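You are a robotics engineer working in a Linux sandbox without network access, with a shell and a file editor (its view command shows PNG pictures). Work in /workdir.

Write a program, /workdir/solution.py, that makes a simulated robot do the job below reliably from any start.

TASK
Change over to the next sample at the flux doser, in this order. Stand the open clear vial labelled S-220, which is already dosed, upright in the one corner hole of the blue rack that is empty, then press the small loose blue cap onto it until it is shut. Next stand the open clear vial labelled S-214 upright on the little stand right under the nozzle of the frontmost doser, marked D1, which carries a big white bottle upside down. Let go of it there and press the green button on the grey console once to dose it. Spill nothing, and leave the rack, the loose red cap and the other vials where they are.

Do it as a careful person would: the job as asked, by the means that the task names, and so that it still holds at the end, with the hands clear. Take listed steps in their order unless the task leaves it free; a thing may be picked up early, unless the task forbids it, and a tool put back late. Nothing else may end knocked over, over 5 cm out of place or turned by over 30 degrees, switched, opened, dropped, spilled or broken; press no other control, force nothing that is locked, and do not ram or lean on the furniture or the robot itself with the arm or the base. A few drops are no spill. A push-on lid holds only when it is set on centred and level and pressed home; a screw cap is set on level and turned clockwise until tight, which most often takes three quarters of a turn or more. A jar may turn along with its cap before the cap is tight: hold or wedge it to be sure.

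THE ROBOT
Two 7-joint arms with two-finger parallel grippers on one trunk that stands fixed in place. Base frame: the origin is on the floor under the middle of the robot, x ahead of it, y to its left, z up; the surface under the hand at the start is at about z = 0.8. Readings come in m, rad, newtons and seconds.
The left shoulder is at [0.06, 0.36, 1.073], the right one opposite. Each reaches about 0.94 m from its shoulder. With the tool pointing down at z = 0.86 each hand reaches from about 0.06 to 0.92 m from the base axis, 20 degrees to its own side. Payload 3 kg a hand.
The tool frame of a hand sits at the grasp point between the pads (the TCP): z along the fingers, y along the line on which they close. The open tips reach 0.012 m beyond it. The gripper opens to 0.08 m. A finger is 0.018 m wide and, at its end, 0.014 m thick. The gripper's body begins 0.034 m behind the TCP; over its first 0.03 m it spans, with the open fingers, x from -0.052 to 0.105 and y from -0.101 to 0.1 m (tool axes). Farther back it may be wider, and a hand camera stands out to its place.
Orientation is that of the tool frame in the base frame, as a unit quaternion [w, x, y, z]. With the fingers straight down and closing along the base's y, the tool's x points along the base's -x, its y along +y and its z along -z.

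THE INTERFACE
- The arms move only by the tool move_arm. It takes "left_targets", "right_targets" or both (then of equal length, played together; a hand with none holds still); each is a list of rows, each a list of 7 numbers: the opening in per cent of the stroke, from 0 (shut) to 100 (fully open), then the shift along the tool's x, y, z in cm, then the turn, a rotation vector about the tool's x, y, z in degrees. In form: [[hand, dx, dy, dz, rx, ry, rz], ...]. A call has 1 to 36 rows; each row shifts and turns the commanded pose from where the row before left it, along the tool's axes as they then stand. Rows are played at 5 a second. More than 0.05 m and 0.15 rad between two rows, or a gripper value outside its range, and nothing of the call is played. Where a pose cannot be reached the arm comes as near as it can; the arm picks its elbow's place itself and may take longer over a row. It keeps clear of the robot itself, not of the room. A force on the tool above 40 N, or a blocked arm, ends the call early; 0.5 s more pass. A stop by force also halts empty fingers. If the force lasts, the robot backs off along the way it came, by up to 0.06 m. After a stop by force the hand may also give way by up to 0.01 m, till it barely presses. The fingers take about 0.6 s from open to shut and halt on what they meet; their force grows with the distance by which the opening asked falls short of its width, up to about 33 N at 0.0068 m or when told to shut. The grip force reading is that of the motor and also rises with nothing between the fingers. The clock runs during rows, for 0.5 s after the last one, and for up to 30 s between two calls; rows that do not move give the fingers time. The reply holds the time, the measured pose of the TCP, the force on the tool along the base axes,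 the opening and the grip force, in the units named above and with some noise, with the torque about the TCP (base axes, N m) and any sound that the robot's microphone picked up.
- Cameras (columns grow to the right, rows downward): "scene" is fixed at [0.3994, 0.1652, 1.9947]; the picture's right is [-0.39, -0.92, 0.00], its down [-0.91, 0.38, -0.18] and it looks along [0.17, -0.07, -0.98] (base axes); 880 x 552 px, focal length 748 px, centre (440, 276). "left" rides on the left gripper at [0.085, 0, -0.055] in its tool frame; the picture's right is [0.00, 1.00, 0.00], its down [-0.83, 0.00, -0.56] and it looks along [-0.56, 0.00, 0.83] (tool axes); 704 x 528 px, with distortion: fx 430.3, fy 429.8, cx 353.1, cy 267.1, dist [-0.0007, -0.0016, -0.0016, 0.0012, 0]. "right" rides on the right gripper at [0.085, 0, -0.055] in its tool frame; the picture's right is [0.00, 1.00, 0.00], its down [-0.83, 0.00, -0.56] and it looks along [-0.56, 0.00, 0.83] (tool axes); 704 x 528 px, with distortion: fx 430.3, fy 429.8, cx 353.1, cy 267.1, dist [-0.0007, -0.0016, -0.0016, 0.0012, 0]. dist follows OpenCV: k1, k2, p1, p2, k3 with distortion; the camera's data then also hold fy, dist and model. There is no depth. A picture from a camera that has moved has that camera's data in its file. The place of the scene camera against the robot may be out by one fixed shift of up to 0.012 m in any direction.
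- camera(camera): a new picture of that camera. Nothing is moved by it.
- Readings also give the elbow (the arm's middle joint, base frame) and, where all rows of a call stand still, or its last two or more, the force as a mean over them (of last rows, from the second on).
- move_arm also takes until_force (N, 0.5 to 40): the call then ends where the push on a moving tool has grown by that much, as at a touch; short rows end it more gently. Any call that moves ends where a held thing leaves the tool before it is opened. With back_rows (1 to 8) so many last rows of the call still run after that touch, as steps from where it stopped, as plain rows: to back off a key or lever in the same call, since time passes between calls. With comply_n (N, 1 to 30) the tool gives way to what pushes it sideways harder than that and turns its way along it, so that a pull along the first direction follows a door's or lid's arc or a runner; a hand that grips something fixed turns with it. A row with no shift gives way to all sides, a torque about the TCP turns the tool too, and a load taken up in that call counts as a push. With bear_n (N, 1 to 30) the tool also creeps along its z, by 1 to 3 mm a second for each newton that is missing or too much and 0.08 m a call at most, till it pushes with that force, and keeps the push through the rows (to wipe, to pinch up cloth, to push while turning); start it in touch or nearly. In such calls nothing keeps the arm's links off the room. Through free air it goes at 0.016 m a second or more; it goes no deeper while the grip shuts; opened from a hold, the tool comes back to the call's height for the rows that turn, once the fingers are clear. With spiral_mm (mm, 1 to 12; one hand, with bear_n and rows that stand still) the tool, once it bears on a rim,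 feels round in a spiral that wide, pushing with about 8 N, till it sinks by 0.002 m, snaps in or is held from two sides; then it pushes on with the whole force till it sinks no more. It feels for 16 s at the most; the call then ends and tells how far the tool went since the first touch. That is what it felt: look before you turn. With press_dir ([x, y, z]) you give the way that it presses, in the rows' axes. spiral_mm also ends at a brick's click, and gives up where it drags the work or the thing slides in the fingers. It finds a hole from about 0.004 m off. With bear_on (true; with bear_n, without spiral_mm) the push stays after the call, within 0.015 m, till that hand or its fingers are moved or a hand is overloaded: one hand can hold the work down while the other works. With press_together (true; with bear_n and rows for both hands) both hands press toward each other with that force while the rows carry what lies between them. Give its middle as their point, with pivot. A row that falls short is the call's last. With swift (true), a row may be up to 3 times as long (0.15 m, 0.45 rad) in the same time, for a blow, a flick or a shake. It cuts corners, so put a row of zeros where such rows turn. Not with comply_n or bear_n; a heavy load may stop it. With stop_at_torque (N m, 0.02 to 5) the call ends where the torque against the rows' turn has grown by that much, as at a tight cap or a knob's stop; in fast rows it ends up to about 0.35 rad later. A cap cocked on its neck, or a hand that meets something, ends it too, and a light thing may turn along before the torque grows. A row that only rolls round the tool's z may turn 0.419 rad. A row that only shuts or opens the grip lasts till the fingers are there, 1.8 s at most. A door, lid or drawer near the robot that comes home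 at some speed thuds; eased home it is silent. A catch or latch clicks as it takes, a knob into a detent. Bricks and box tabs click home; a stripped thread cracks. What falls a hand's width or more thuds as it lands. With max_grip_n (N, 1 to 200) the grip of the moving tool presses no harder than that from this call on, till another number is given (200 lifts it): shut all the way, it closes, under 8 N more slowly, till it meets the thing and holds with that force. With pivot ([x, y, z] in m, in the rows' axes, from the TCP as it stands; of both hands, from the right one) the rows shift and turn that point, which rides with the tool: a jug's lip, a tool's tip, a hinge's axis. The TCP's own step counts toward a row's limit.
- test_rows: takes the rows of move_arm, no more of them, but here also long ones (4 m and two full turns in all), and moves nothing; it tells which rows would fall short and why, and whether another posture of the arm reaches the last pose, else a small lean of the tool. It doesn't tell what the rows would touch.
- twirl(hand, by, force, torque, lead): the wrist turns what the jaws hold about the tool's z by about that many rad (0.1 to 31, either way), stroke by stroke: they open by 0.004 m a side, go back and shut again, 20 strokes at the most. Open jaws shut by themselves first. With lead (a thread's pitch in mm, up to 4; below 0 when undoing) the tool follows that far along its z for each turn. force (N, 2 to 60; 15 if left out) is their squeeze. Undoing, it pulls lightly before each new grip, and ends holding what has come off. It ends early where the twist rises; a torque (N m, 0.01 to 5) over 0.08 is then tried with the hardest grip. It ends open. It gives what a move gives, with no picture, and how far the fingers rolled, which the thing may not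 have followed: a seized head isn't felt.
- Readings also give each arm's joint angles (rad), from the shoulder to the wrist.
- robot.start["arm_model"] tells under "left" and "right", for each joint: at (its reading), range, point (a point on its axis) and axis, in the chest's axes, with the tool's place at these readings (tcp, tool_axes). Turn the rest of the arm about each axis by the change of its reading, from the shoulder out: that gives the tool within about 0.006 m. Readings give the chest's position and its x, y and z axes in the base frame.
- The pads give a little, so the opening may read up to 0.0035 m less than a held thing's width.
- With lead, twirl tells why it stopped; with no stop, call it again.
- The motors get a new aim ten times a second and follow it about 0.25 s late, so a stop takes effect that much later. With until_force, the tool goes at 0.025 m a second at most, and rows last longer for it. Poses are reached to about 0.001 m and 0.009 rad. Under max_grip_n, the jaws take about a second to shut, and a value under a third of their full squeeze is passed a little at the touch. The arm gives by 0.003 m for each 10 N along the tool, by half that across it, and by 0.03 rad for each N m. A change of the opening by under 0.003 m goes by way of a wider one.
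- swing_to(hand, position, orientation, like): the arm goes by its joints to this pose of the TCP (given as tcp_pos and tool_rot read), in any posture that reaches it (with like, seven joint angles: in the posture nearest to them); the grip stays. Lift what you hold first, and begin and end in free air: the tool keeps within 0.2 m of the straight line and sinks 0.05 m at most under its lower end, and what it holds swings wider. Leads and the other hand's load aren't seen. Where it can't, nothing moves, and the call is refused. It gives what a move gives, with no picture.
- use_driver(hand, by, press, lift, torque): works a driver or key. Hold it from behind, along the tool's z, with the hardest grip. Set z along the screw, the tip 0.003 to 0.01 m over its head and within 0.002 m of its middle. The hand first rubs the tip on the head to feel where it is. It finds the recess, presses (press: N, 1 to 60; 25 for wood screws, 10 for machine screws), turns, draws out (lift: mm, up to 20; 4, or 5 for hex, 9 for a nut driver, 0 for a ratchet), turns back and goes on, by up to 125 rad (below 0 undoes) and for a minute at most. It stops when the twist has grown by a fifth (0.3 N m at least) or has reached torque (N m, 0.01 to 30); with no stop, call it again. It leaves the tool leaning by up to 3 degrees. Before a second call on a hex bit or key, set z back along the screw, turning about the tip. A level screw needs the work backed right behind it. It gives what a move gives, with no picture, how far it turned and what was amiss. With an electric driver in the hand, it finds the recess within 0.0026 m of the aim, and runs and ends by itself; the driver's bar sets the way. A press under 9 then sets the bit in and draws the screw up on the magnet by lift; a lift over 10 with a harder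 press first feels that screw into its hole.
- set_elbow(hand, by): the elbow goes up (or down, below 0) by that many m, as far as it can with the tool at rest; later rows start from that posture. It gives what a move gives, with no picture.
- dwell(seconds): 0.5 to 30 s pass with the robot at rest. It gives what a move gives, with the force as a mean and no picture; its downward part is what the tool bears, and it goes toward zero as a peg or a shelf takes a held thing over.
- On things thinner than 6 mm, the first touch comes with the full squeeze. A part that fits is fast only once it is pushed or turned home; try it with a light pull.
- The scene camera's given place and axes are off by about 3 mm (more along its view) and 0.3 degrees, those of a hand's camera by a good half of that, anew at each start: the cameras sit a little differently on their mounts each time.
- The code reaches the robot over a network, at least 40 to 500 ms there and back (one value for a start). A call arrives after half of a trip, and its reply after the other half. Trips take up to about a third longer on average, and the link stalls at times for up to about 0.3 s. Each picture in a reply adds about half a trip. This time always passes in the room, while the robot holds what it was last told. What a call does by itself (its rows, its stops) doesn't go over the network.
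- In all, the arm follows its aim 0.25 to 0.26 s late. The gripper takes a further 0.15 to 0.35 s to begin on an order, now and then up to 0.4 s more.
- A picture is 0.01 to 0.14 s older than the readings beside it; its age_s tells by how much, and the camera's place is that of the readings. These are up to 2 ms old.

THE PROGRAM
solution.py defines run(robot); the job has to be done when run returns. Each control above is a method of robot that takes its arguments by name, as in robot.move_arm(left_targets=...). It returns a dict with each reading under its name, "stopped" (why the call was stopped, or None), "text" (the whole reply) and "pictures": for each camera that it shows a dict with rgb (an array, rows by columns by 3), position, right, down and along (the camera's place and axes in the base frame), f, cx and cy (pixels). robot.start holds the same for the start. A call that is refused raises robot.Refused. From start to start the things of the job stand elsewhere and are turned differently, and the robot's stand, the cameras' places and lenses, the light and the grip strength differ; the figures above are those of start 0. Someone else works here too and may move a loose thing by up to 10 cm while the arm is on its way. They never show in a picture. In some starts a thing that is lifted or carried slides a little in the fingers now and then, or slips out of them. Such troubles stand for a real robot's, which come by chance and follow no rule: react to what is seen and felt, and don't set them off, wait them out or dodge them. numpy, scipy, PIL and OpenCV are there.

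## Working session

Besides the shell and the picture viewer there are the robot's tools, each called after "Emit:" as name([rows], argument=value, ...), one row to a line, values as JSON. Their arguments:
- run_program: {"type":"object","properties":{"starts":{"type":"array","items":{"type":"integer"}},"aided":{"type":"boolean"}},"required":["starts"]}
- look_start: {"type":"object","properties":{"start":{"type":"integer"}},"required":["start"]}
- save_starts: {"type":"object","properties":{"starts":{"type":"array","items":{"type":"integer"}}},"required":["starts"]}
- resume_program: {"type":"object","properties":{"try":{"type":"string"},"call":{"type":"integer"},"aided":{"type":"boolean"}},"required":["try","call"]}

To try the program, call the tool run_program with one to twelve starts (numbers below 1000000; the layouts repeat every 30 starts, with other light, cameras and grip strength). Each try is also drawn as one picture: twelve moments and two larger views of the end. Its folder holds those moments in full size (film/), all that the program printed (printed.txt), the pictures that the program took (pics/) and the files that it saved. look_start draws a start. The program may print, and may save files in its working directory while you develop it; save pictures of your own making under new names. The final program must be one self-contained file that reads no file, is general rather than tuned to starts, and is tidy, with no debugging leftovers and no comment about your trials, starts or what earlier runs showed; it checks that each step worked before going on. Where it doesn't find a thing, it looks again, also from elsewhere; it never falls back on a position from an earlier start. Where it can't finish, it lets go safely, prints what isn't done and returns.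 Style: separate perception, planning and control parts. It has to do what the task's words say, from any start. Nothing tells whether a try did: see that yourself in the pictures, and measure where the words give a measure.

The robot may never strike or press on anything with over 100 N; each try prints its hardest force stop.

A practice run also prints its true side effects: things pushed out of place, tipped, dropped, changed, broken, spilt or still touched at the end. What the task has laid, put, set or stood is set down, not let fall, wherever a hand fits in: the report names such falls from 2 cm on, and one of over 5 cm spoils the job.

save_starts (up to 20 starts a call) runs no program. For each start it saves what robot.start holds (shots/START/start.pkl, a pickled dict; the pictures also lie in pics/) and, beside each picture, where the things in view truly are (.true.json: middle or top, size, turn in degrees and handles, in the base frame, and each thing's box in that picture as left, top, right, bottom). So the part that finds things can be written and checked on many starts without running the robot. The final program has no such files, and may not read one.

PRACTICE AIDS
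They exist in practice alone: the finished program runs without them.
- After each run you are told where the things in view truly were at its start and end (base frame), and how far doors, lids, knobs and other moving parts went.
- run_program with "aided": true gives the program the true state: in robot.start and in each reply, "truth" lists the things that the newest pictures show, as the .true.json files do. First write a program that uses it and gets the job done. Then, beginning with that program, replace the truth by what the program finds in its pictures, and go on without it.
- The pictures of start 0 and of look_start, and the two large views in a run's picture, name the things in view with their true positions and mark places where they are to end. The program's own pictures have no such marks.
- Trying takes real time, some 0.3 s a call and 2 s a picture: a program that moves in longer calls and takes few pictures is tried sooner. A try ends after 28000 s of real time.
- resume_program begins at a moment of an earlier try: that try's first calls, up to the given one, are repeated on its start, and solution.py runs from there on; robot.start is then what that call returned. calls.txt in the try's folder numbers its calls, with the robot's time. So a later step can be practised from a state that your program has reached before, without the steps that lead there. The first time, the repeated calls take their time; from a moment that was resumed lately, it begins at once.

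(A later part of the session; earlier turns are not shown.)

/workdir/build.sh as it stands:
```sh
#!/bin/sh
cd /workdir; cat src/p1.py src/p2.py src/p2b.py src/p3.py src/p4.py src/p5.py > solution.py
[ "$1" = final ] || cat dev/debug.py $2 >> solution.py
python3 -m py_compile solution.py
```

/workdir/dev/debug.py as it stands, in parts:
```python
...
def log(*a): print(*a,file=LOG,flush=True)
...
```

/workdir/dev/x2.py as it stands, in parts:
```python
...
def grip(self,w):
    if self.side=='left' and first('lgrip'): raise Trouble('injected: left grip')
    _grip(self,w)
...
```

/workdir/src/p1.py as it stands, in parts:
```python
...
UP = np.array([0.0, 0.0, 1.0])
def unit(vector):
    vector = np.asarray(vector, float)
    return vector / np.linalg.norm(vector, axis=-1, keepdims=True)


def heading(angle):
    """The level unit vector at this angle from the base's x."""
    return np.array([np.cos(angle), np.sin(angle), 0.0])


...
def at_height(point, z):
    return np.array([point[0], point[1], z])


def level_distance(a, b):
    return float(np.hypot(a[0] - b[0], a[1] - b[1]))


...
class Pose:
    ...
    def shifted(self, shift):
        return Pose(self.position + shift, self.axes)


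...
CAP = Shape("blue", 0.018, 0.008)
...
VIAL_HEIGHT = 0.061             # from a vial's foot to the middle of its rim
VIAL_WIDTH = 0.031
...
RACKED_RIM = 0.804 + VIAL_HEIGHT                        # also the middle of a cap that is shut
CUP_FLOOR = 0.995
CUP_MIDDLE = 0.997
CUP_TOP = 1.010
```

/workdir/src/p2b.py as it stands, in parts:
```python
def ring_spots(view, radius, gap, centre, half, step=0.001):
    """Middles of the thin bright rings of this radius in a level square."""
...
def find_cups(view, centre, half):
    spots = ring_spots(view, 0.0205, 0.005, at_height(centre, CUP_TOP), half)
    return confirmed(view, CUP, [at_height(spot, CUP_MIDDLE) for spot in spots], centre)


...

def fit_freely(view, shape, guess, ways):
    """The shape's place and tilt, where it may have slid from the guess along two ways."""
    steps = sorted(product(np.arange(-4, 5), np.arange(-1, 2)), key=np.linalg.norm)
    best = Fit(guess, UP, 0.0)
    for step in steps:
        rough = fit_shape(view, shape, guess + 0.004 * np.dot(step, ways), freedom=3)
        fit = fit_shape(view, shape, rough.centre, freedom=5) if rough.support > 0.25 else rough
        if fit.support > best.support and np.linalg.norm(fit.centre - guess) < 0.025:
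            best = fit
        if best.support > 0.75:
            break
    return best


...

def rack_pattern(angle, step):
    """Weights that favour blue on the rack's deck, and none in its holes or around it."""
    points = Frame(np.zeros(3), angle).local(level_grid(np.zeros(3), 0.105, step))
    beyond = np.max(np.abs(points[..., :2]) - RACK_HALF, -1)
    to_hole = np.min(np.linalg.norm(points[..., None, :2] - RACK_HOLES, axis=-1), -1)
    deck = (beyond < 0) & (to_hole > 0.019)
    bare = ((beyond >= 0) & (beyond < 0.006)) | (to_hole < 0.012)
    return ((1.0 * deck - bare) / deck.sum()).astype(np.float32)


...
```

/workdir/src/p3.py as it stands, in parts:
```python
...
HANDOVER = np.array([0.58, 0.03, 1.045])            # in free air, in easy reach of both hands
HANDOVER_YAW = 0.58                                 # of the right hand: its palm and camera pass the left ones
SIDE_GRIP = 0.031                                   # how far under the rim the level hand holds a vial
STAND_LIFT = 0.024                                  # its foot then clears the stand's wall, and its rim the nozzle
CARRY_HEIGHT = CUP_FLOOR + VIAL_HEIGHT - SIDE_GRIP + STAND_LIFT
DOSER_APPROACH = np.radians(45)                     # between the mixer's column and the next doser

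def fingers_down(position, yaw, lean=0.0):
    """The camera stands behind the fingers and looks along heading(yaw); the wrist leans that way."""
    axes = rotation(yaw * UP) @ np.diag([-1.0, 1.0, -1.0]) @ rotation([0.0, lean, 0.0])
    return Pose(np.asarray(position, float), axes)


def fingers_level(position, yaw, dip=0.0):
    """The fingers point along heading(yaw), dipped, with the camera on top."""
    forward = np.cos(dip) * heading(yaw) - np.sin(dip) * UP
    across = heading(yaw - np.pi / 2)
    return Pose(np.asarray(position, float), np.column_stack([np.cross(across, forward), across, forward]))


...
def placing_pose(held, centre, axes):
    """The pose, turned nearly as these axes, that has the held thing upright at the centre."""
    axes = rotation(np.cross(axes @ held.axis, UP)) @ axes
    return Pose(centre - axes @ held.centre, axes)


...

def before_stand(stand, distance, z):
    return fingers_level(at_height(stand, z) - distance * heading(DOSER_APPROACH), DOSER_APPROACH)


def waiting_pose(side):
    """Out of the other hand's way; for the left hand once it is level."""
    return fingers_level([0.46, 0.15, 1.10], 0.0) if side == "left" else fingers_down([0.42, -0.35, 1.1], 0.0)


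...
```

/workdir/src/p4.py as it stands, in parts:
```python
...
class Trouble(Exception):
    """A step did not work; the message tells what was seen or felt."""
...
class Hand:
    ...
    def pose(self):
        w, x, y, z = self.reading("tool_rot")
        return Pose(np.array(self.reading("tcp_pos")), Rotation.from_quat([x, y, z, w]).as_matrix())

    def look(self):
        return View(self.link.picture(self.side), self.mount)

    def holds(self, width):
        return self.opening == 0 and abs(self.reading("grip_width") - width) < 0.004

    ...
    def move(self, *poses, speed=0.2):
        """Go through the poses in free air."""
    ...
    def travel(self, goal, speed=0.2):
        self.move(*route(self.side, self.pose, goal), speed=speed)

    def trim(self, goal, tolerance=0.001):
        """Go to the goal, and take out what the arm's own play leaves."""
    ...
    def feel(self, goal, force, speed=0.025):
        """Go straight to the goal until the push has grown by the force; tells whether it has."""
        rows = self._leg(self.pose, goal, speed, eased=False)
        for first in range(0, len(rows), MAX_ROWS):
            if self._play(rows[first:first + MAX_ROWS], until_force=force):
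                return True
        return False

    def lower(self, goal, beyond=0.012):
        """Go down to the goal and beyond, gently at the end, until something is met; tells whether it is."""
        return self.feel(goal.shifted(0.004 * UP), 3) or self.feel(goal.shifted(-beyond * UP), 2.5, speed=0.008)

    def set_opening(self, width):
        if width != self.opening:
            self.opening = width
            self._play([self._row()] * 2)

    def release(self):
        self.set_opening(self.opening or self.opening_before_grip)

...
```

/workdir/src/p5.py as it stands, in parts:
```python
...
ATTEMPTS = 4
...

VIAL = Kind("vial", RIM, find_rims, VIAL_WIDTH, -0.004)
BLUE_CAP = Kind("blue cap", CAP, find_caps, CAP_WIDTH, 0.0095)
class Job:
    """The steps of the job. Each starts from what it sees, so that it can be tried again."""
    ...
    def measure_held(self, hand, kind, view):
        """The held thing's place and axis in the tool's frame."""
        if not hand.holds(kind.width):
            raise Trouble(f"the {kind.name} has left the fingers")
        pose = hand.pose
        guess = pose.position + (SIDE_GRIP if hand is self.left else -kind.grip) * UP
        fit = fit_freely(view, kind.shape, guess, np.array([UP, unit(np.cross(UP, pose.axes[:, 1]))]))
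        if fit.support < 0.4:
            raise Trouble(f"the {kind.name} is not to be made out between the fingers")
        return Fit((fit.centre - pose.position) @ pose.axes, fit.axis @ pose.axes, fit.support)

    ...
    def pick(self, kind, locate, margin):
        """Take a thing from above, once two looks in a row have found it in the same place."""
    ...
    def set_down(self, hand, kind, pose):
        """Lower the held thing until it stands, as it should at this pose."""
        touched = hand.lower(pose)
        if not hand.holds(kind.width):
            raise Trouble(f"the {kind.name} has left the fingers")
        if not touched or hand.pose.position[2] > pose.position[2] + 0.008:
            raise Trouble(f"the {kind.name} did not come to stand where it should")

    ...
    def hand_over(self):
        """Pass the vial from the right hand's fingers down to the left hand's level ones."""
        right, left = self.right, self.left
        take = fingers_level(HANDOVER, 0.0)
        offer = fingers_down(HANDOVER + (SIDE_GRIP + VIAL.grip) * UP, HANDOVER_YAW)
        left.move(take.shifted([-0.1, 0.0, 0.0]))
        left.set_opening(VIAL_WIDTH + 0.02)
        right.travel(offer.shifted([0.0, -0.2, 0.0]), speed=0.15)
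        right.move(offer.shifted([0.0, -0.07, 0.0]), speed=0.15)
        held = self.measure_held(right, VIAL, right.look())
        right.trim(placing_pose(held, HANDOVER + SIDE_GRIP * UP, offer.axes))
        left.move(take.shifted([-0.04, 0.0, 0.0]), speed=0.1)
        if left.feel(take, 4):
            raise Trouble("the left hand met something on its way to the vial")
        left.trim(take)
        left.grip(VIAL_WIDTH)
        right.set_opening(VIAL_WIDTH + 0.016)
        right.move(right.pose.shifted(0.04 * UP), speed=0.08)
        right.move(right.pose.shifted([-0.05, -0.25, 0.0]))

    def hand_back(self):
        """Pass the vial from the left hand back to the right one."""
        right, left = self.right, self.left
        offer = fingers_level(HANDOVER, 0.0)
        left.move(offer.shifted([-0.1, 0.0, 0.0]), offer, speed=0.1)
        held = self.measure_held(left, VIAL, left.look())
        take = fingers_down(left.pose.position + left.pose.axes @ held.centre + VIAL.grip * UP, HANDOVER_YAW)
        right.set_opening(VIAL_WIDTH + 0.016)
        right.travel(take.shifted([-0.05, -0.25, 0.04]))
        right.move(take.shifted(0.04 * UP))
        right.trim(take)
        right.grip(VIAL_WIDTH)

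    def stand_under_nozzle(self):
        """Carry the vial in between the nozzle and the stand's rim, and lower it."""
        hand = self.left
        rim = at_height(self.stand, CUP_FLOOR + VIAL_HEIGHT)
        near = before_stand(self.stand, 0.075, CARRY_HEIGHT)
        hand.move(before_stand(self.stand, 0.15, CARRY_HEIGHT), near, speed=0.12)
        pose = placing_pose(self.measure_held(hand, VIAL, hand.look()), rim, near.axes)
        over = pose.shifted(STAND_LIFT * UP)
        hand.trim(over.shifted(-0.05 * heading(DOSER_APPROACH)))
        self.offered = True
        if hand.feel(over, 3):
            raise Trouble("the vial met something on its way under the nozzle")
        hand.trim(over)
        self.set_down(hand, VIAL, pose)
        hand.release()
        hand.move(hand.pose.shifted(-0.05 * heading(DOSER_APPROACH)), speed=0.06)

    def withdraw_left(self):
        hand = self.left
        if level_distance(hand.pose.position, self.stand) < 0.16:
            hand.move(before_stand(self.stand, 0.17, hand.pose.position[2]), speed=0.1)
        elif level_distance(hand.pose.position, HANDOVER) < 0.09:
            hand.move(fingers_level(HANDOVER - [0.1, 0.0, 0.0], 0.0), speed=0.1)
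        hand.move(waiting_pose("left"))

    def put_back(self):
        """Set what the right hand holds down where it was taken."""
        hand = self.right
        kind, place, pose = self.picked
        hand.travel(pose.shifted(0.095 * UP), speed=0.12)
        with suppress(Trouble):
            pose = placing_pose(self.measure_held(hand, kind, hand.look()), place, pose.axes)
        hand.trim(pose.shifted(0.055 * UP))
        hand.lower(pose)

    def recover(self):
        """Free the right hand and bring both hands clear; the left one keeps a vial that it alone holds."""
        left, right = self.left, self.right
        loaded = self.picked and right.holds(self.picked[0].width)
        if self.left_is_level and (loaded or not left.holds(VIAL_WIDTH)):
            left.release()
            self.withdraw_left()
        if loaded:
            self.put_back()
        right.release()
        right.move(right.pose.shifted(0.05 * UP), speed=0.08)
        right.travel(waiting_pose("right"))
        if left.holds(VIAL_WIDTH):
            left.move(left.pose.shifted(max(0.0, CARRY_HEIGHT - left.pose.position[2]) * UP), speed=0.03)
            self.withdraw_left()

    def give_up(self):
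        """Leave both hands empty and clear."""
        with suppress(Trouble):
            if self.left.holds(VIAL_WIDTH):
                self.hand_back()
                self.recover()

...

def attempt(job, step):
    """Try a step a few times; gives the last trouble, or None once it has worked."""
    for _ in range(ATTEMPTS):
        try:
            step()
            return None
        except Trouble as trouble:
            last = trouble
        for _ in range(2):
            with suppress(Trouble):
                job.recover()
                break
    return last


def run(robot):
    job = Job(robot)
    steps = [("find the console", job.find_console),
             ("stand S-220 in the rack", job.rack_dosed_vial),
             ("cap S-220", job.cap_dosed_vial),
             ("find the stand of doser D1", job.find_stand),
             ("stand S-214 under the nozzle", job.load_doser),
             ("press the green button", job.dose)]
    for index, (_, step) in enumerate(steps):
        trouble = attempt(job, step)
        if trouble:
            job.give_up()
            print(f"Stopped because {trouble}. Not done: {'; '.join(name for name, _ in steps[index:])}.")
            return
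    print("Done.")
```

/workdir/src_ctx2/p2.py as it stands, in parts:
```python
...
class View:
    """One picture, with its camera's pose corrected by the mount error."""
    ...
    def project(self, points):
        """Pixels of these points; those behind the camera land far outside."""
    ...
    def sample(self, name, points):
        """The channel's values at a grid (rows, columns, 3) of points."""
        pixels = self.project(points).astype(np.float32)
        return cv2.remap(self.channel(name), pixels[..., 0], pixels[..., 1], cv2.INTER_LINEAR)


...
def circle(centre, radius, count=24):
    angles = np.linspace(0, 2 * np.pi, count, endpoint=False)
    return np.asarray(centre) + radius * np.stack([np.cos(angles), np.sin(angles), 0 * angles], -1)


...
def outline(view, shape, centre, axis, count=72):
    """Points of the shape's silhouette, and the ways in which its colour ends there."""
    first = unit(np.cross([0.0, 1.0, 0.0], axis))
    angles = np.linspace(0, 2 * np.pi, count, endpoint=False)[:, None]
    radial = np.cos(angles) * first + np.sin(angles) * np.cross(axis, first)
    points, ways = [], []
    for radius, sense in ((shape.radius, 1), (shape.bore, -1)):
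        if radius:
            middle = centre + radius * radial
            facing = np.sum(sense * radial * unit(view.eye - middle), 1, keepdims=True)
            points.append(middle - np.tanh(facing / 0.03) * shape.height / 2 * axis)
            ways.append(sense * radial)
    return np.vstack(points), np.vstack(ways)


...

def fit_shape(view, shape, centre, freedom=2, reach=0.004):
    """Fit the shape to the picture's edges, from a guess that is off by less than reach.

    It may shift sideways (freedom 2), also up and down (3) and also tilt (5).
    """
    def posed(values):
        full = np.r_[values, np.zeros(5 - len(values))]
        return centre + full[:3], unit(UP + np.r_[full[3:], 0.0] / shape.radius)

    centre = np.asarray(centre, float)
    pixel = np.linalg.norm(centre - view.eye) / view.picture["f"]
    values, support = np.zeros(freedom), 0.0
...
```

Emit:
resume_program(try="016_start15", call=138, aided=true)

```text
start 15: the program ran to its end; ended at 442 s after 40 calls; force stops 0; side effects: sample is still touched; picture: runs/020_start15/film.png
truly, at the start (base frame, m): dosed sample vial middle [0.619, -0.115, 0.831], turned 109.0 degrees; corner blue rack well top [0.805, -0.292, 0.804], turned -83.0 degrees; sample vial middle [0.749, -0.172, 0.835], turned -83.0 degrees; first doser stand top [0.856, 0.32, 0.995], turned -90.0 degrees; dose button middle [0.679, 0.022, 0.856], slid to -0.0 (shut 0.0, open 0.004); front mixer cup middle [0.632, 0.433, 1.206], turned to 0.0 degrees (shut 0.0, open 360.0); front mixer clamp middle [0.621, 0.434, 1.268], turned to 0.0 degrees (shut 0.0, open 155.0); extraction switch middle [0.679, 0.21, 0.86], turned to 60.0 degrees (shut 0.0, open 60.0); doser dial middle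 [0.679, 0.142, 0.86], turned to 0.0 degrees (shut 0.0, open 135.0); reset switch middle [0.671, 0.278, 0.86], turned to 60.0 degrees (shut 0.0, open 60.0); vial cap middle [0.52, 0.1, 0.804], turned -90.0 degrees; grams dial middle [0.679, 0.078, 0.86], turned to 0.0 degrees (shut 0.0, open 100.0); dosing cap middle [0.856, 0.32, 1.286], turned -90.0 degrees; main switch middle [0.76, 0.21, 0.859], turned to 90.0 degrees (shut 0.0, open 90.0); vial cap middle [0.754, -0.214, 0.865], turned -83.0 degrees; vial cap middle [0.764, -0.297, 0.865], turned -83.0 degrees
truly, at the end (base frame, m): dosed sample vial middle [0.805, -0.29, 0.835], turned 90.0 degrees; corner blue rack well top [0.805, -0.292, 0.804], turned -83.0 degrees; sample vial middle [0.463, 0.15, 1.115], turned -102.0 degrees; first doser stand top [0.856, 0.32, 0.995], turned -90.0 degrees; dose button middle [0.679, 0.022, 0.856], slid to -0.0 (shut 0.0, open 0.004); vial cap middle [0.52, 0.1, 0.804], turned -90.0 degrees; doser dial middle [0.679, 0.142, 0.86], turned to 0.0 degrees (shut 0.0, open 135.0); rear mixer button middle [0.679, -0.074, 0.856], slid to -0.0 (shut 0.0, open 0.004); extraction switch middle [0.679, 0.21, 0.86], turned to 60.0 degrees (shut 0.0, open 60.0); vial cap middle [0.754, -0.214, 0.865], turned -83.0 degrees; grams dial middle [0.679, 0.078, 0.86], turned to 0.0 degrees (shut 0.0, open 100.0); reset switch middle [0.671, 0.278, 0.86], turned to 60.0 degrees (shut 0.0, open 60.0); front mixer cup middle [0.632, 0.433, 1.206], turned to 0.0 degrees (shut 0.0, open 360.0); vial cap middle [0.764, -0.297, 0.865], turned -83.0 degrees; front mixer button middle [0.679, -0.026, 0.856], slid to -0.0 (shut 0.0, open 0.004); sample vial middle [0.754, -0.214, 0.835], turned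 -83.0 degrees
truly, parts that move: dose button slides from 0 (shut) to 4 (open) mm: -0 at the start, -0 to -0 on the way, -0 at the end; front mixer cup turns from 0 (shut) to 360 (open) degrees: 0 at the start, 0 to 0 on the way, 0 at the end; front mixer clamp turns from 0 (shut) to 155 (open) degrees: 0 at the start, 0 to 0 on the way, 0 at the end; extraction switch turns from 0 (shut) to 60 (open) degrees: 60 at the start, 60 to 60 on the way, 60 at the end; doser dial turns from 0 (shut) to 135 (open) degrees: 0 at the start, 0 to 0 on the way, 0 at the end; reset switch turns from 0 (shut) to 60 (open) degrees: 60 at the start, 60 to 60 on the way, 60 at the end; grams dial turns from 0 (shut) to 100 (open) degrees: 0 at the start, 0 to 0 on the way, 0 at the end; main switch turns from 0 (shut) to 90 (open) degrees: 90 at the start, 90 to 90 on the way, 90 at the end
7 334s w30.2 [3. 0. 1.] t1 | 340s w30.2 [2. 0. 2.] t0 | 347s w30.1 [2. 0. 2.] t0 | 356s w30.1 [2. 0. 2.] t0 | 362s w30.1 [ 2. -0.  3.] t0 | 368s w30.1 [2. 0. 2.] t1 | 377s w30.1 [2. 0. 2.] t1 | 383s w30.1 [2. 0. 2.] t0 | 389s w30.1 [ 3. -0.  2.] t0 | 398s w30.1 [ 3. -0.  2.] t0 | 404s w29.7 [4. 0. 3.] t1 | 410s w29.6 [ 4. -0.  3.] t0 | 419s w29.6 [ 4. -0.  4.] t0 | 426s w29.6 [5. 0. 3.] t0 | 432s w29.0 [15.  0.  4.] t0 | 441s w29.0 [15.  0.  4.] t0
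```

```bash
cd /workdir && cat > dev/t7.py <<'EOF'
import pickle,sys,re
src=''.join(open('src/%s.py'%n).read() for n in('p1','p2','p2b','p3','p4','p5')); exec(src)
np.set_printoptions(precision=4,suppress=True)
for d,stand in(('runs/016_start15',(0.856,0.32)),('runs/016_start14',(0.806,0.319))):
  V=pickle.load(open(d+'/views.pkl','rb')); L=open(d+'/log.txt').read()
  m=np.array(re.findall(r'find_mount \[([^\]]*)\]',L)[1].split(),float)/1000
  for i,x in enumerate(V):
    if x['side']=='left' and level_distance(x['tcp'],stand)<0.2:
        v=View(x['pic'],m); near=np.array(stand)+0.005*unit(v.eye[:2]-stand)
        zs=np.arange(1.075,1.11,0.00025); pts=np.array([[[*near,z] for z in zs]]); a=v.sample('light',pts)[0]
        g=np.gradient(cv2.GaussianBlur(a[None],(9,1),1.5)[0]); print(d[-7:],i,round(level_distance(x['tcp'],stand),3),'edge',round(zs[np.argmax(g)],4),round(g.max(),1))
EOF
python3 dev/t7.py; for d in runs/01[45]_*; do python3 - $d <<'EOF'
import sys,re,numpy as np
L=open(sys.argv[1]+'/log.txt').read().split('\n')
v=lambda l:np.array(re.search(r'\[([^\]]*)\]',l).group(1).split(),float)
P=[v(l) for l in L if 'placing_pose' in l][-1]; E=[v(l) for l in L if 'stand_under_nozzle>set_down' in l][-1]; print(np.round(E-P,1),end=' ')
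EOF
done
```

```text
start15 22 0.167 edge 1.0845 8.1
start15 23 0.091 edge 1.085 9.2
start15 33 0.076 edge 1.0853 11.6
start15 34 0.075 edge 1.085 12.7
start15 35 0.076 edge 1.0853 11.9
start14 22 0.166 edge 1.0858 9.8
start14 23 0.089 edge 1.086 11.3
start14 33 0.073 edge 1.0858 13.6
start14 34 0.074 edge 1.086 14.0
start14 35 0.073 edge 1.0858 13.6
[-0.6 -0.4  0.5] [ 0.4 -1.   1. ] [ 0.4 -0.1  0.4] [0.6 0.5 0.1] [ 0.4 -0.3  0.2] [ 1.2 -0.9  0.8] [ 0.1 -0.6  1. ] [ 0.2 -0.3  0.9] [0.6 0.6 0.9] [-0.3  0.4  0.1] [0.9 2.  0.7] [0.1 1.  0.3] [-0.6 -0.4  0.5] [ 0.2 -0.2  0.7] 
```

```bash
cd /workdir && cat > dev/t8.py <<'EOF'
import pickle,sys,re
src=''.join(open('src/%s.py'%n).read() for n in('p1','p2','p2b','p3','p4','p5')); exec(src)
d='runs/016_start15'; stand=np.array([0.856,0.3195,0])
V=pickle.load(open(d+'/views.pkl','rb')); L=open(d+'/log.txt').read()
m=np.array(re.findall(r'find_mount \[([^\]]*)\]',L)[1].split(),float)/1000
out=[]
for i in(22,23):
    v=View(V[i]['pic'],m); c=v.project(at_height(stand,1.005)).astype(int); S=5; h=55 if i==22 else 75
    im=cv2.resize(np.ascontiguousarray(V[i]['pic']['rgb'][c[1]-h:c[1]+h,c[0]-h:c[0]+h,::-1]),(700,700),interpolation=cv2.INTER_CUBIC); S=700/(2*h)
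    for z,col in((1.007,(0,0,255)),(1.011,(0,255,0)),(1.015,(255,0,0))):
        for p in v.project(circle(at_height(stand,z),0.024,40)):
            cv2.circle(im,tuple(((p-c+h+0.5)*S).astype(int)),2,col,-1)
    out.append(im)
cv2.imwrite('/tmp/m.png',np.hstack(out))
EOF
python3 dev/t8.py
```

```text
(no output)
```

View /tmp/m.png

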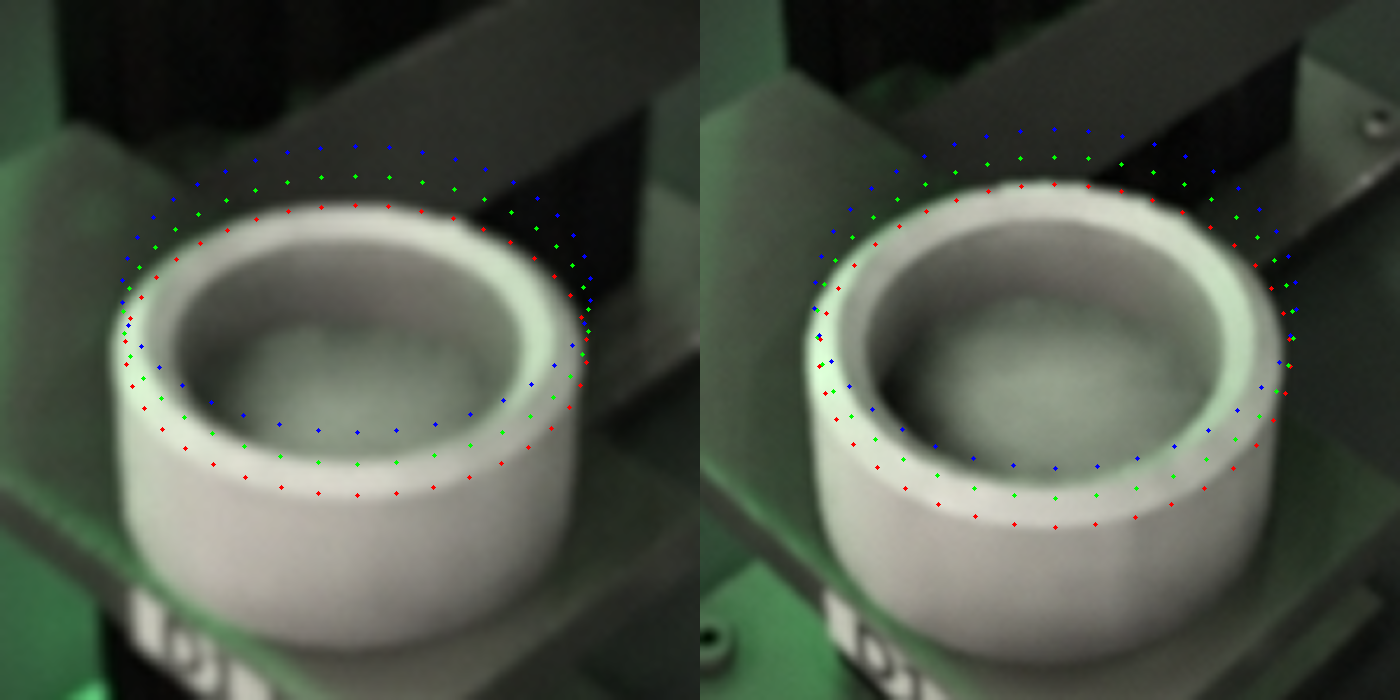

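```bash
cd /workdir && cp -r src /tmp/src_old && python3 - <<'EOF'
def sub(path, old, new, n=1):
    s=open(path).read(); assert s.count(old)==n,(path,old,s.count(old)); open(path,'w').write(s.replace(old,new))
def between(path,a,b,new):
    s=open(path).read(); i=s.index(a); j=s.index(b,i); open(path,'w').write(s[:i]+new+s[j:])
sub('src/p1.py','CUP_TOP = 1.010','CUP_TOP = 1.007\nNOZZLE_TIP = 1.085')
p='src/p2.py'
sub(p,'''    first = unit(np.cross([0.0, 1.0, 0.0], axis))
''','''    centre, axis = centre[..., None, :], axis[..., None, :]
    first = unit(np.cross([0.0, 1.0, 0.0], axis))
''')
sub(p,'unit(view.eye - middle), 1, keepdims=True)','unit(view.eye - middle), -1, keepdims=True)')
sub(p,'return np.vstack(points), np.vstack(ways)','return np.concatenate(points, -2), np.concatenate(ways, -2)')
sub(p,'def fit_shape(view, shape, centre, freedom=2, reach=0.004):','def fit_shape(view, shape, centre, axis=UP, freedom=2, reach=0.004):')
sub(p,'It may shift sideways (freedom 2), also up and down (3) and also tilt (5).','It may shift sideways (freedom 2), or also rise and tilt (freedom 5).')
sub(p,'unit(UP + np.r_[full[3:], 0.0] / shape.radius)','unit(axis + np.r_[full[3:], 0.0] / shape.radius)')
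between('src/p2b.py','def fit_freely(','def rack_pattern(','''def find_held(view, shape, guess, across):
    """The shape's place and tilt, where it may have slid and swung between pads that close along across."""
    slides = np.linspace(-0.018, 0.018, 25)
    rise, shift, tilt = np.array(list(product(slides, slides, np.linspace(-0.5, 0.5, 13)))).T[..., None]
    sideways = unit(np.cross(UP, across))
    centres, axes = guess + rise * UP + shift * sideways, np.cos(tilt) * UP + np.sin(tilt) * sideways
    points, ways = outline(view, shape, centres, axes, 24)
    inside, outside = (view.sample(shape.colour, points + step * ways) for step in (-0.0009, 0.0009))
    best = np.argsort(-np.clip((inside - outside) / 40, 0, 1).mean(1))[:4]
    fits = [fit_shape(view, shape, centres[i], axes[i], freedom=5, reach=0.003) for i in best]
    return max(fits, key=lambda fit: fit.support)


def shows_shut_cap(view, rim):
    """Whether a blue cap sits level and right down on this rim."""
    fit = fit_shape(view, CAP, fit_shape(view, CAP, rim).centre, freedom=5)
    return fit.support > 0.4 and fit.centre[2] < rim[2] + 0.002 and np.hypot(*fit.axis[:2]) < 0.08


''')
sub('src/p2b.py','ring_spots(view, 0.0205, 0.005,','ring_spots(view, 0.0212, 0.005,')
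EOF
cat > dev/t9.py <<'EOF'
import pickle,sys,re,glob,time
src=''.join(open('src/%s.py'%n).read() for n in('p1','p2','p2b','p3','p4','p5')); exec(src)
np.set_printoptions(precision=1,suppress=True,linewidth=200)
vec=lambda s:np.array(s.split(),float)
rows=[];cups=[];caps=[]
for d in sorted(glob.glob('runs/01[456]_*')):
    V=pickle.load(open(d+'/views.pkl','rb')); L=open(d+'/log.txt').read()
    M=dict(zip(('right','left'),[vec(x)/1000 for x in re.findall(r'find_mount \[([^\]]*)\]',L)]))
    last=''; 
    for l in L.split('\n'):
        if re.match(r'\d',l): last=l
        m=re.match(r'  pic (\d+)',l)
        if m: i=int(m.group(1))
        if 'find_cups' in l:
            old=[vec(x) for x in re.findall(r'\[([^\]]*)\]',l)]; x=V[i]
            new=find_cups(View(x['pic'],M['left']),old[0]/1000+np.array([.002,.002,0]),0.08) ; cups.append((len(old),len(new),np.linalg.norm(new[0]*1000-old[0]) if new else -1))
        if 'fit_freely' in l:
            c,a=[vec(x) for x in re.findall(r'\[([^\]]*)\]',l)]; sup=float(l.split()[-1]); x=V[i]; v=View(x['pic'],M[x['side']])
            w,q1,q2,q3=x['rot']; A=Rotation.from_quat([q1,q2,q3,w]).as_matrix(); P=np.array(x['tcp'])
            if 'cap_dosed_vial>move' in last:
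                r=[shows_shut_cap(v,at_height(c/1000+np.r_[o,0],RACKED_RIM-dz)) for dz in(0,0.004) for o in([0,0],[.002,0],[-.002,0],[0,.002],[0,-.002])]; caps.append(''.join('01'[int(k)] for k in r)); continue
            kind=BLUE_CAP if 'press_cap_on' in last else VIAL
            t=time.time(); f=find_held(v,kind.shape,P+(SIDE_GRIP if x['side']=='left' else -kind.grip)*UP,A[:,1]); t=time.time()-t
            e=1000*f.centre-c; da=np.degrees(f.axis)-a
            rows.append((np.linalg.norm(e),np.linalg.norm(da),f.support,sup,t))
            if rows[-1][0]>0.3 or rows[-1][1]>0.6 or f.support<0.85: print(d[-8:],i,kind.name,x['side'],e,da,round(f.support,2),sup,1000*f.centre,np.degrees(f.axis))
R=np.array(rows); np.set_printoptions(precision=2); print(len(R),np.median(R,0)); print(np.array(cups).T); print(caps)
EOF
python3 dev/t9.py
```

```text
_start15 35 vial left [ 6.   8.8 -4.2] [ 1.   6.3 -0.9] 0.94 0.47 [ 810.9  277.6 1091.6] [10.1  9.5 55.6]
_start15 36 vial left [  1.4   1.5 -16.7] [33.4 -5.6 -5.4] 0.44 0.39 [ 602.1   30.8 1058.6] [25.7 -1.4 51.2]
88 [0.07 0.05 0.97 0.97 0.52]
[[1.   1.   1.   1.   1.   1.   1.   1.   1.   1.   1.   1.   1.   1.   1.   1.   1.   1.   1.   1.   1.   1.   1.   1.   1.   1.   1.   1.   1.   1.   1.   1.  ]
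 [1.   1.   1.   1.   1.   1.   1.   1.   1.   1.   1.   1.   1.   1.   1.   1.   1.   1.   1.   1.   1.   1.   1.   1.   1.   1.   1.   1.   1.   1.   1.   1.  ]
 [0.07 0.01 0.03 0.05 0.04 0.04 0.03 0.07 0.15 0.05 0.05 0.08 0.08 0.04 0.12 0.11 0.11 0.04 0.04 0.04 0.04 0.02 0.01 0.01 0.08 0.05 0.05 0.08 0.02 0.03 0.06 0.02]]
['1111100000', '1111100000', '1111100000', '1111100000', '1111100000', '1111100000', '1111100000', '1111100000', '1111100000', '1111100000', '1111100000', '1111100000', '1111100000', '1111100000', '1111100000', '1111100000']
```

```bash
cd /workdir && python3 - <<'EOF'
def sub(path, old, new, n=1):
    s=open(path).read(); assert s.count(old)==n,(path,old,s.count(old)); open(path,'w').write(s.replace(old,new))
def between(path,a,b,new):
    s=open(path).read(); i=s.index(a); j=s.index(b,i); open(path,'w').write(s[:i]+new+s[j:])
p='src/p3.py'
between(p,'SIDE_GRIP = ','DOSER_APPROACH =','''TOP_GRIP = 0.004                                    # how far under the rim the right hand holds a vial
SIDE_GRIP = 0.031                                   # and how far the level left hand does
ENTRY_RIM = (CUP_TOP + VIAL_HEIGHT + NOZZLE_TIP) / 2 - 0.001        # between the stand's wall and the nozzle
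''')
sub(p,'''def before_stand(''','''def handover_poses():
    """The poses in which the left and the right hand both hold a vial, and the place of its rim."""
    rim = HANDOVER + SIDE_GRIP * UP
    return fingers_level(HANDOVER, 0.0), fingers_down(rim - TOP_GRIP * UP, HANDOVER_YAW), rim


def before_stand(''')
p='src/p5.py'
sub(p,'find_rims, VIAL_WIDTH, -0.004)','find_rims, VIAL_WIDTH, -TOP_GRIP)')
sub(p,'''        fit = fit_freely(view, kind.shape, guess, np.array([UP, unit(np.cross(UP, pose.axes[:, 1]))]))
        if fit.support < 0.4:''','''        fit = find_held(view, kind.shape, guess, pose.axes[:, 1])
        if fit.support < 0.55:''')
sub(p,'''        take = fingers_level(HANDOVER, 0.0)
        offer = fingers_down(HANDOVER + (SIDE_GRIP + VIAL.grip) * UP, HANDOVER_YAW)
''','''        take, offer, rim = handover_poses()
''')
sub(p,'placing_pose(held, HANDOVER + SIDE_GRIP * UP, offer.axes)','placing_pose(held, rim, offer.axes)')
between(p,'    def hand_back(self):','    def withdraw_left(self):','''    def hand_back(self):
        """Let the right hand take hold again of the vial that the left one holds."""
        right, left = self.right, self.left
        offer, take, rim = handover_poses()
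        self.park_right()
        self.withdraw_left()
        left.move(offer.shifted([-0.1, 0.0, 0.0]), offer, speed=0.1)
        left.trim(placing_pose(self.measure_held(left, VIAL, left.look()), rim, offer.axes))
        right.set_opening(VIAL_WIDTH + 0.016)
        right.travel(take.shifted([-0.05, -0.25, 0.04]))
        right.move(take.shifted(0.04 * UP))
        right.trim(take.shifted(0.022 * UP))
        right.lower(take, beyond=0.0)
        right.grip(VIAL_WIDTH)

    def stand_under_nozzle(self):
        """Carry the vial in between the nozzle and the stand's wall, and lower it."""
        hand, inward = self.left, heading(DOSER_APPROACH)
        far, near = (before_stand(self.stand, distance, ENTRY_RIM - SIDE_GRIP) for distance in (0.15, 0.075))
        hand.move(far, near, speed=0.12)
        held = self.measure_held(hand, VIAL, hand.look())
        if abs(held.centre[0] - SIDE_GRIP) > 0.008 or np.hypot(*held.axis[1:]) > 0.14:
            raise Trouble("the vial has slid too far in the fingers")
        over = placing_pose(held, at_height(self.stand, ENTRY_RIM), near.axes)
        hand.trim(over.shifted(-0.05 * inward))
        self.offered = True
        if hand.feel(over, 3):
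            raise Trouble("the vial met something on its way under the nozzle")
        hand.trim(over)
        try:
            self.set_down(hand, VIAL, over.shifted((CUP_FLOOR + VIAL_HEIGHT - ENTRY_RIM) * UP))
        except Trouble:
            hand.feel(over, 3, speed=0.015)
            raise
        hand.release()
        hand.move(hand.pose.shifted(-0.05 * inward), speed=0.06)

    def park_right(self):
        hand = self.right
        hand.release()
        hand.move(hand.pose.shifted(0.05 * UP), speed=0.08)
        hand.travel(waiting_pose("right"))

''')
between(p,'    def recover(self):','    # Steps','''    def recover(self):
        """Put back what is held, and bring both hands clear."""
        left, right = self.left, self.right
        if left.holds(VIAL_WIDTH) and not right.holds(VIAL_WIDTH):
            self.hand_back()
        if self.left_is_level:
            left.release()
            self.withdraw_left()
        if self.picked and right.holds(self.picked[0].width):
            self.offered = False
            self.put_back()
        self.park_right()

''')
sub(p,'''            job.give_up()
''','')
EOF
sed -i "s/'fit_freely'/'find_held'/" dev/debug.py; sed -n '/def load_doser/,/def dose/p' src/p5.py
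```

```text
    def load_doser(self):
        def locate():
            self.survey_rack()
            rims = find_rims(self.right.look(), self.rack.hole(self.sample_hole), 0.007)
            return rims[0] if rims else self.find_loose(VIAL, BENCH + VIAL_HEIGHT)

        if not self.left.holds(VIAL_WIDTH) and not self.offered:
            self.pick(VIAL, locate, 0.010)
            self.hand_over()
        if self.left.holds(VIAL_WIDTH):
            self.stand_under_nozzle()
        if not self.vial_is_on_stand():
            raise Trouble("the vial is not seen to stand under the nozzle")
        self.withdraw_left()

    def dose(self):
```

```bash
cd /workdir && python3 - <<'EOF'
def sub(path, old, new, n=1):
    s=open(path).read(); assert s.count(old)==n,(path,old,s.count(old)); open(path,'w').write(s.replace(old,new))
def between(path,a,b,new):
    s=open(path).read(); i=s.index(a); j=s.index(b,i); open(path,'w').write(s[:i]+new+s[j:])
p='src/p5.py'
sub(p,'''            self.offered = False
            self.put_back()''','''            self.put_back()''')
sub(p,'''        right.lower(take, beyond=0.0)
        right.grip(VIAL_WIDTH)
''','''        right.lower(take, beyond=0.0)
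        right.grip(VIAL_WIDTH)
        self.offered = False
''')
sub(p,'''        left.trim(placing_pose(self.measure_held(left, VIAL, left.look()), rim, offer.axes))
''','''        with suppress(Trouble):
            left.trim(placing_pose(self.measure_held(left, VIAL, left.look()), rim, offer.axes))
''')
sub(p,'''        if not self.left.holds(VIAL_WIDTH) and not self.offered:
            self.pick(VIAL, locate, 0.010)
            self.hand_over()
        if self.left.holds(VIAL_WIDTH):
            self.stand_under_nozzle()
''','''        if not self.offered:
            self.pick(VIAL, locate, 0.010)
            self.hand_over()
            self.stand_under_nozzle()
''')
between(p,'def attempt(job, step):','def run(robot):','''def trouble_with(action):
    """Do the action; gives what went wrong, or None."""
    try:
        action()
    except Trouble as trouble:
        return trouble
    return None


def attempt(job, step):
    """Try a step a few times, as long as the hands come free in between; gives the last trouble, or None."""
    for _ in range(ATTEMPTS):
        trouble = trouble_with(step)
        if trouble is None or all(trouble_with(job.recover) for _ in range(ATTEMPTS)):
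            break
    return trouble


''')
EOF
cat > dev/x2.py <<'EOF'

# fault injection
COUNT={}
def first(n): COUNT[n]=COUNT.get(n,0)+1; return COUNT[n]==1
_sd=Job.set_down
def set_down(self,hand,kind,pose):
    if hand.side=='left' and first('s'):
        hand.feel(pose.shifted(0.006*UP),3); raise Trouble('injected: stand')
    if hand.side=='right' and first('r'):
        hand.feel(pose.shifted(0.04*UP),3); raise Trouble('injected: rack')
    _sd(self,hand,kind,pose)
Job.set_down=set_down
_pco=Job.press_cap_on
def press_cap_on(self,rim):
    if first('cap'): raise Trouble('injected: cap')
    return _pco(self,rim)
Job.press_cap_on=press_cap_on
EOF
./build.sh dev dev/x2.py && echo built; grep -B3 -A8 TROUBLE runs/015_start33/log.txt | cut -c1-170; grep -A14 "injected: cap" runs/016_start14/log.txt | cut -c1-150;  grep "push>feel" runs/016_*/log.txt | cut -c1-190
```

```text
built
131.2 attempt>cap_dosed_vial>pick>feel r 5 [569.9 -49.3 813.4] w 52.9 F [ 0.3 -0.1 -0.6] 4 
133.5 attempt>cap_dosed_vial>pick>grip r 3 [569.9 -49.3 813.5] w 35.4 F [ 0.8  1.2 -0.5]  
136.2 attempt>cap_dosed_vial>pick>move r 13 [569.8 -48.7 912.2] w 0.0 F [0.4 0.1 0.4]  stopped in row 9 (right hand): the held thing left the tool; the commanded pose is 
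TROUBLE the right hand was stopped: stopped in row 9 (right hand): the held thing left the tool; the commanded pose is now the measured one
138.0 attempt>recover>release>set_opening r 2 [569.8 -48.7 911.2] w 52.9 F [-0.4  0.2  0.2]  
140.9 attempt>recover>move r 9 [570.4 -49.4 961.9] w 52.9 F [ 0.9  0.5 -0.7]  
145.2 attempt>recover>travel>move r 17 [ 420.9 -350.3 1098.9] w 52.9 F [ 0.   0.9 -0.1]  
147.0 attempt>cap_dosed_vial>survey_rack>look_down>set_opening r 2 [ 421.  -350.3 1098.9] w 79.8 F [0.7 0.4 0.6]  
152.1 cap_dosed_vial>survey_rack>look_down>travel>move r 21 [ 611.1 -194.3  992.5] w 79.8 F [-0.5 -0.5 -0.2]  
  pic 15 right
   find_rack Rack [ 620.5 -234.1  843. ] -90.0 ocecooeo
157.4 find_loose>guesses>look_down>travel>move r 13 [ 531.8  -92.2 1149.9] w 79.8 F [ 0.4  0.5 -0.5]  
TROUBLE injected: cap let go over the rim
127.2 attempt>recover>move r 9 [ 497.5 -299.7  930.9] w 52.3 F [-0.4 -0.5  0.3]  
131.1 attempt>recover>travel>move r 16 [ 419.4 -349.2 1100. ] w 52.3 F [ 0.  -0.7 -1. ]  
132.6 attempt>cap_dosed_vial>survey_rack>look_down>set_opening r 2 [ 419.4 -349.1 1100. ] w 79.8 F [0.2 0.2 0.6]  
135.7 cap_dosed_vial>survey_rack>look_down>travel>move r 12 [ 516.  -222.9  991.2] w 79.8 F [-0.3 -0.6 -0.4]  
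  pic 16 right
     T vial cap (0.497, -0.299, 0.866) 0
   find_rack Rack [ 478.  -234.1  843. ] -90.0 ocecooec
141.4 attempt>cap_dosed_vial>push>travel>move r 17 [ 499.1 -298.6  915.7] w 79.8 F [0.3 0.2 1. ]  
143.2 attempt>cap_dosed_vial>push>set_opening r 2 [ 499.  -298.5  915.8] w 0.1 F [ 0.2  0.1 -0.6]  
145.3 attempt>cap_dosed_vial>push>trim>move r 7 [ 498.3 -297.7  891.6] w 0.1 F [-0.4  0.8 -0.4]  
146.4 attempt>cap_dosed_vial>push>trim>move r 2 [ 499.  -297.5  890.8] w 0.1 F [ 0.3 -0.5  0.4]  
149.7 attempt>cap_dosed_vial>push>feel r 12 [ 500.5 -297.   881.4] w 0.1 F [-0.1  0.2  2.9] 15 stopped in row 12 (right hand): TOUCH heard: snap
152.0 attempt>cap_dosed_vial>move r 8 [ 499.1 -297.4  930.2] w 0.1 F [ 0.3 -0.2  0.5]  
  pic 17 right
runs/016_start14/log.txt:149.7 attempt>cap_dosed_vial>push>feel r 12 [ 500.5 -297.   881.4] w 0.1 F [-0.1  0.2  2.9] 15 stopped in row 12 (right hand): TOUCH heard: snap
runs/016_start15/log.txt:155.3 attempt>cap_dosed_vial>push>feel r 12 [ 805.8 -291.7  881. ] w 0.0 F [-1.  -0.1 12.7] 15  heard: snap
```

Emit:
run_program(starts=[15,16], aided=true)

```text
start 15: the program ran to its end; ended at 549 s after 232 calls; force stops 0; side effects: none; picture: runs/021_start15/film.png
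truly, at the start (base frame, m): dosed sample vial middle [0.619, -0.115, 0.831], turned 109.0 degrees; corner blue rack well top [0.805, -0.292, 0.804], turned -83.0 degrees; sample vial middle [0.749, -0.172, 0.835], turned -83.0 degrees; first doser stand top [0.856, 0.32, 0.995], turned -90.0 degrees; dose button middle [0.679, 0.022, 0.856], slid to -0.0 (shut 0.0, open 0.004); front mixer cup middle [0.632, 0.433, 1.206], turned to 0.0 degrees (shut 0.0, open 360.0); front mixer clamp middle [0.621, 0.434, 1.268], turned to 0.0 degrees (shut 0.0, open 155.0); extraction switch middle [0.679, 0.21, 0.86], turned to 60.0 degrees (shut 0.0, open 60.0); doser dial middle [0.679, 0.142, 0.86], turned to 0.0 degrees (shut 0.0, open 135.0); reset switch middle [0.671, 0.278, 0.86], turned to 60.0 degrees (shut 0.0, open 60.0); vial cap middle [0.52, 0.1, 0.804], turned -90.0 degrees; grams dial middle [0.679, 0.078, 0.86], turned to 0.0 degrees (shut 0.0, open 100.0); dosing cap middle [0.856, 0.32, 1.286], turned -90.0 degrees; main switch middle [0.76, 0.21, 0.859], turned to 90.0 degrees (shut 0.0, open 90.0); vial cap middle [0.754, -0.214, 0.865], turned -83.0 degrees; vial cap middle [0.764, -0.297, 0.865], turned -83.0 degrees
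truly, at the end (base frame, m): dosed sample vial middle [0.805, -0.293, 0.835], turned 90.0 degrees; corner blue rack well top [0.805, -0.292, 0.804], turned -83.0 degrees; sample vial middle [0.855, 0.319, 1.026], turned 45.0 degrees; first doser stand top [0.856, 0.32, 0.995], turned -90.0 degrees; dose button middle [0.679, 0.022, 0.856], slid to -0.0 (shut 0.0, open 0.004); vial cap middle [0.52, 0.1, 0.804], turned -90.0 degrees; doser dial middle [0.679, 0.142, 0.86], turned to 0.0 degrees (shut 0.0, open 135.0); extraction switch middle [0.679, 0.21, 0.86], turned to 60.0 degrees (shut 0.0, open 60.0); grams dial middle [0.679, 0.078, 0.86], turned to 0.0 degrees (shut 0.0, open 100.0); reset switch middle [0.671, 0.278, 0.86], turned to 60.0 degrees (shut 0.0, open 60.0); front mixer cup middle [0.632, 0.433, 1.206], turned to 0.0 degrees (shut 0.0, open 360.0); front mixer clamp middle [0.621, 0.434, 1.268], turned to 0.0 degrees (shut 0.0, open 155.0); front mixer button middle [0.679, -0.026, 0.856], slid to -0.0 (shut 0.0, open 0.004); main switch middle [0.76, 0.21, 0.859], turned to 90.0 degrees (shut 0.0, open 90.0); rear mixer button middle [0.679, -0.074, 0.856], slid to -0.0 (shut 0.0, open 0.004); vial cap middle [0.764, -0.297, 0.865], turned -83.0 degrees
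truly, parts that move: dose button slides from 0 (shut) to 4 (open) mm: -0 at the start, -0 to 2.8 on the way, -0 at the end; front mixer cup turns from 0 (shut) to 360 (open) degrees: 0 at the start, 0 to 0 on the way, 0 at the end; front mixer clamp turns from 0 (shut) to 155 (open) degrees: 0 at the start, 0 to 0 on the way, 0 at the end; extraction switch turns from 0 (shut) to 60 (open) degrees: 60 at the start, 60 to 60 on the way, 60 at the end; doser dial turns from 0 (shut) to 135 (open) degrees: 0 at the start, 0 to 0 on the way, 0 at the end; reset switch turns from 0 (shut) to 60 (open) degrees: 60 at the start, 60 to 60 on the way, 60 at the end; grams dial turns from 0 (shut) to 100 (open) degrees: 0 at the start, 0 to 0 on the way, 0 at the end; main switch turns from 0 (shut) to 90 (open) degrees: 90 at the start, 90 to 90 on the way, 90 at the end
trouble: injected: rack
trouble: injected: cap
trouble: injected: stand
Done.

start 16: the program ran to its end; ended at 585 s after 266 calls; force stops 0; side effects: none; picture: runs/021_start16/film.png
truly, at the start (base frame, m): dosed sample vial middle [0.364, -0.139, 0.831], turned -178.0 degrees; corner blue rack well top [0.534, -0.348, 0.804], turned -90.0 degrees; sample vial middle [0.492, -0.222, 0.835], turned -90.0 degrees; first doser stand top [0.756, 0.27, 0.995], turned -90.0 degrees; dose button middle [0.579, -0.028, 0.856], slid to -0.0 (shut 0.0, open 0.004); front mixer cup middle [0.532, 0.383, 1.206], turned to 0.0 degrees (shut 0.0, open 360.0); front mixer clamp middle [0.521, 0.384, 1.268], turned to 0.0 degrees (shut 0.0, open 155.0); vial cap middle [0.492, -0.264, 0.865], turned -90.0 degrees; vial cap middle [0.492, -0.348, 0.865], turned -90.0 degrees; main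 switch middle [0.66, 0.16, 0.859], turned to 90.0 degrees (shut 0.0, open 90.0); extraction switch middle [0.579, 0.16, 0.86], turned to 60.0 degrees (shut 0.0, open 60.0); reset switch middle [0.571, 0.228, 0.86], turned to 60.0 degrees (shut 0.0, open 60.0); doser dial middle [0.579, 0.092, 0.86], turned to 0.0 degrees (shut 0.0, open 135.0); sample vial middle [0.492, -0.264, 0.835], turned -90.0 degrees; rejected sample vial middle [0.492, -0.348, 0.835], turned -90.0 degrees; blank vial middle [0.534, -0.264, 0.835], turned -90.0 degrees
truly, at the end (base frame, m): dosed sample vial middle [0.535, -0.349, 0.835], turned 147.0 degrees; corner blue rack well top [0.534, -0.348, 0.804], turned -90.0 degrees; sample vial middle [0.756, 0.27, 1.026], turned -58.0 degrees; first doser stand top [0.756, 0.27, 0.995], turned -90.0 degrees; dose button middle [0.579, -0.028, 0.856], slid to -0.0 (shut 0.0, open 0.004); vial cap middle [0.492, -0.348, 0.865], turned -90.0 degrees; vial cap middle [0.492, -0.264, 0.865], turned -90.0 degrees; vial cap middle [0.535, -0.349, 0.865], turned -125.0 degrees; jar lid middle [0.506, -0.44, 0.859], turned -90.0 degrees; extraction switch middle [0.579, 0.16, 0.86], turned to 60.0 degrees (shut 0.0, open 60.0); front mixer cup middle [0.532, 0.383, 1.206], turned to 0.0 degrees (shut 0.0, open 360.0); doser dial middle [0.579, 0.092, 0.86], turned to 0.0 degrees (shut 0.0, open 135.0); rejected sample vial middle [0.492, -0.348, 0.835], turned -90.0 degrees; reset switch middle [0.571, 0.228, 0.86], turned to 60.0 degrees (shut 0.0, open 60.0); sample vial middle [0.492, -0.264, 0.835], turned -90.0 degrees; grams dial middle [0.579, 0.028, 0.86], turned to 0.0 degrees (shut 0.0, open 100.0)
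truly, parts that move: dose button slides from 0 (shut) to 4 (open) mm: -0 at the start, -0 to 3 on the way, -0 at the end; front mixer cup turns from 0 (shut) to 360 (open) degrees: 0 at the start, 0 to 0 on the way, 0 at the end; front mixer clamp turns from 0 (shut) to 155 (open) degrees: 0 at the start, 0 to 0 on the way, 0 at the end; main switch turns from 0 (shut) to 90 (open) degrees: 90 at the start, 90 to 90 on the way, 90 at the end; extraction switch turns from 0 (shut) to 60 (open) degrees: 60 at the start, 60 to 60 on the way, 60 at the end; reset switch turns from 0 (shut) to 60 (open) degrees: 60 at the start, 60 to 60 on the way, 60 at the end; doser dial turns from 0 (shut) to 135 (open) degrees: 0 at the start, 0 to 0 on the way, 0 at the end; rear mixer button slides from 0 (shut) to 4 (open) mm: -0 at the start, -0 to -0 on the way, -0 at the end
trouble: injected: rack
trouble: injected: cap
trouble: injected: stand
Done.
```

```bash
cd /workdir && ./build.sh dev && grep -B1 "TROUBLE" runs/014_start1/log.txt | head -1 | cut -c1-120
```

```text
114.1 attempt>cap_dosed_vial>pick>move r 13 [518.9 -51.3 949.8] w 0.2 F [-0.8 -0.1 -0.2]  stopped in row 12 (right hand)
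```

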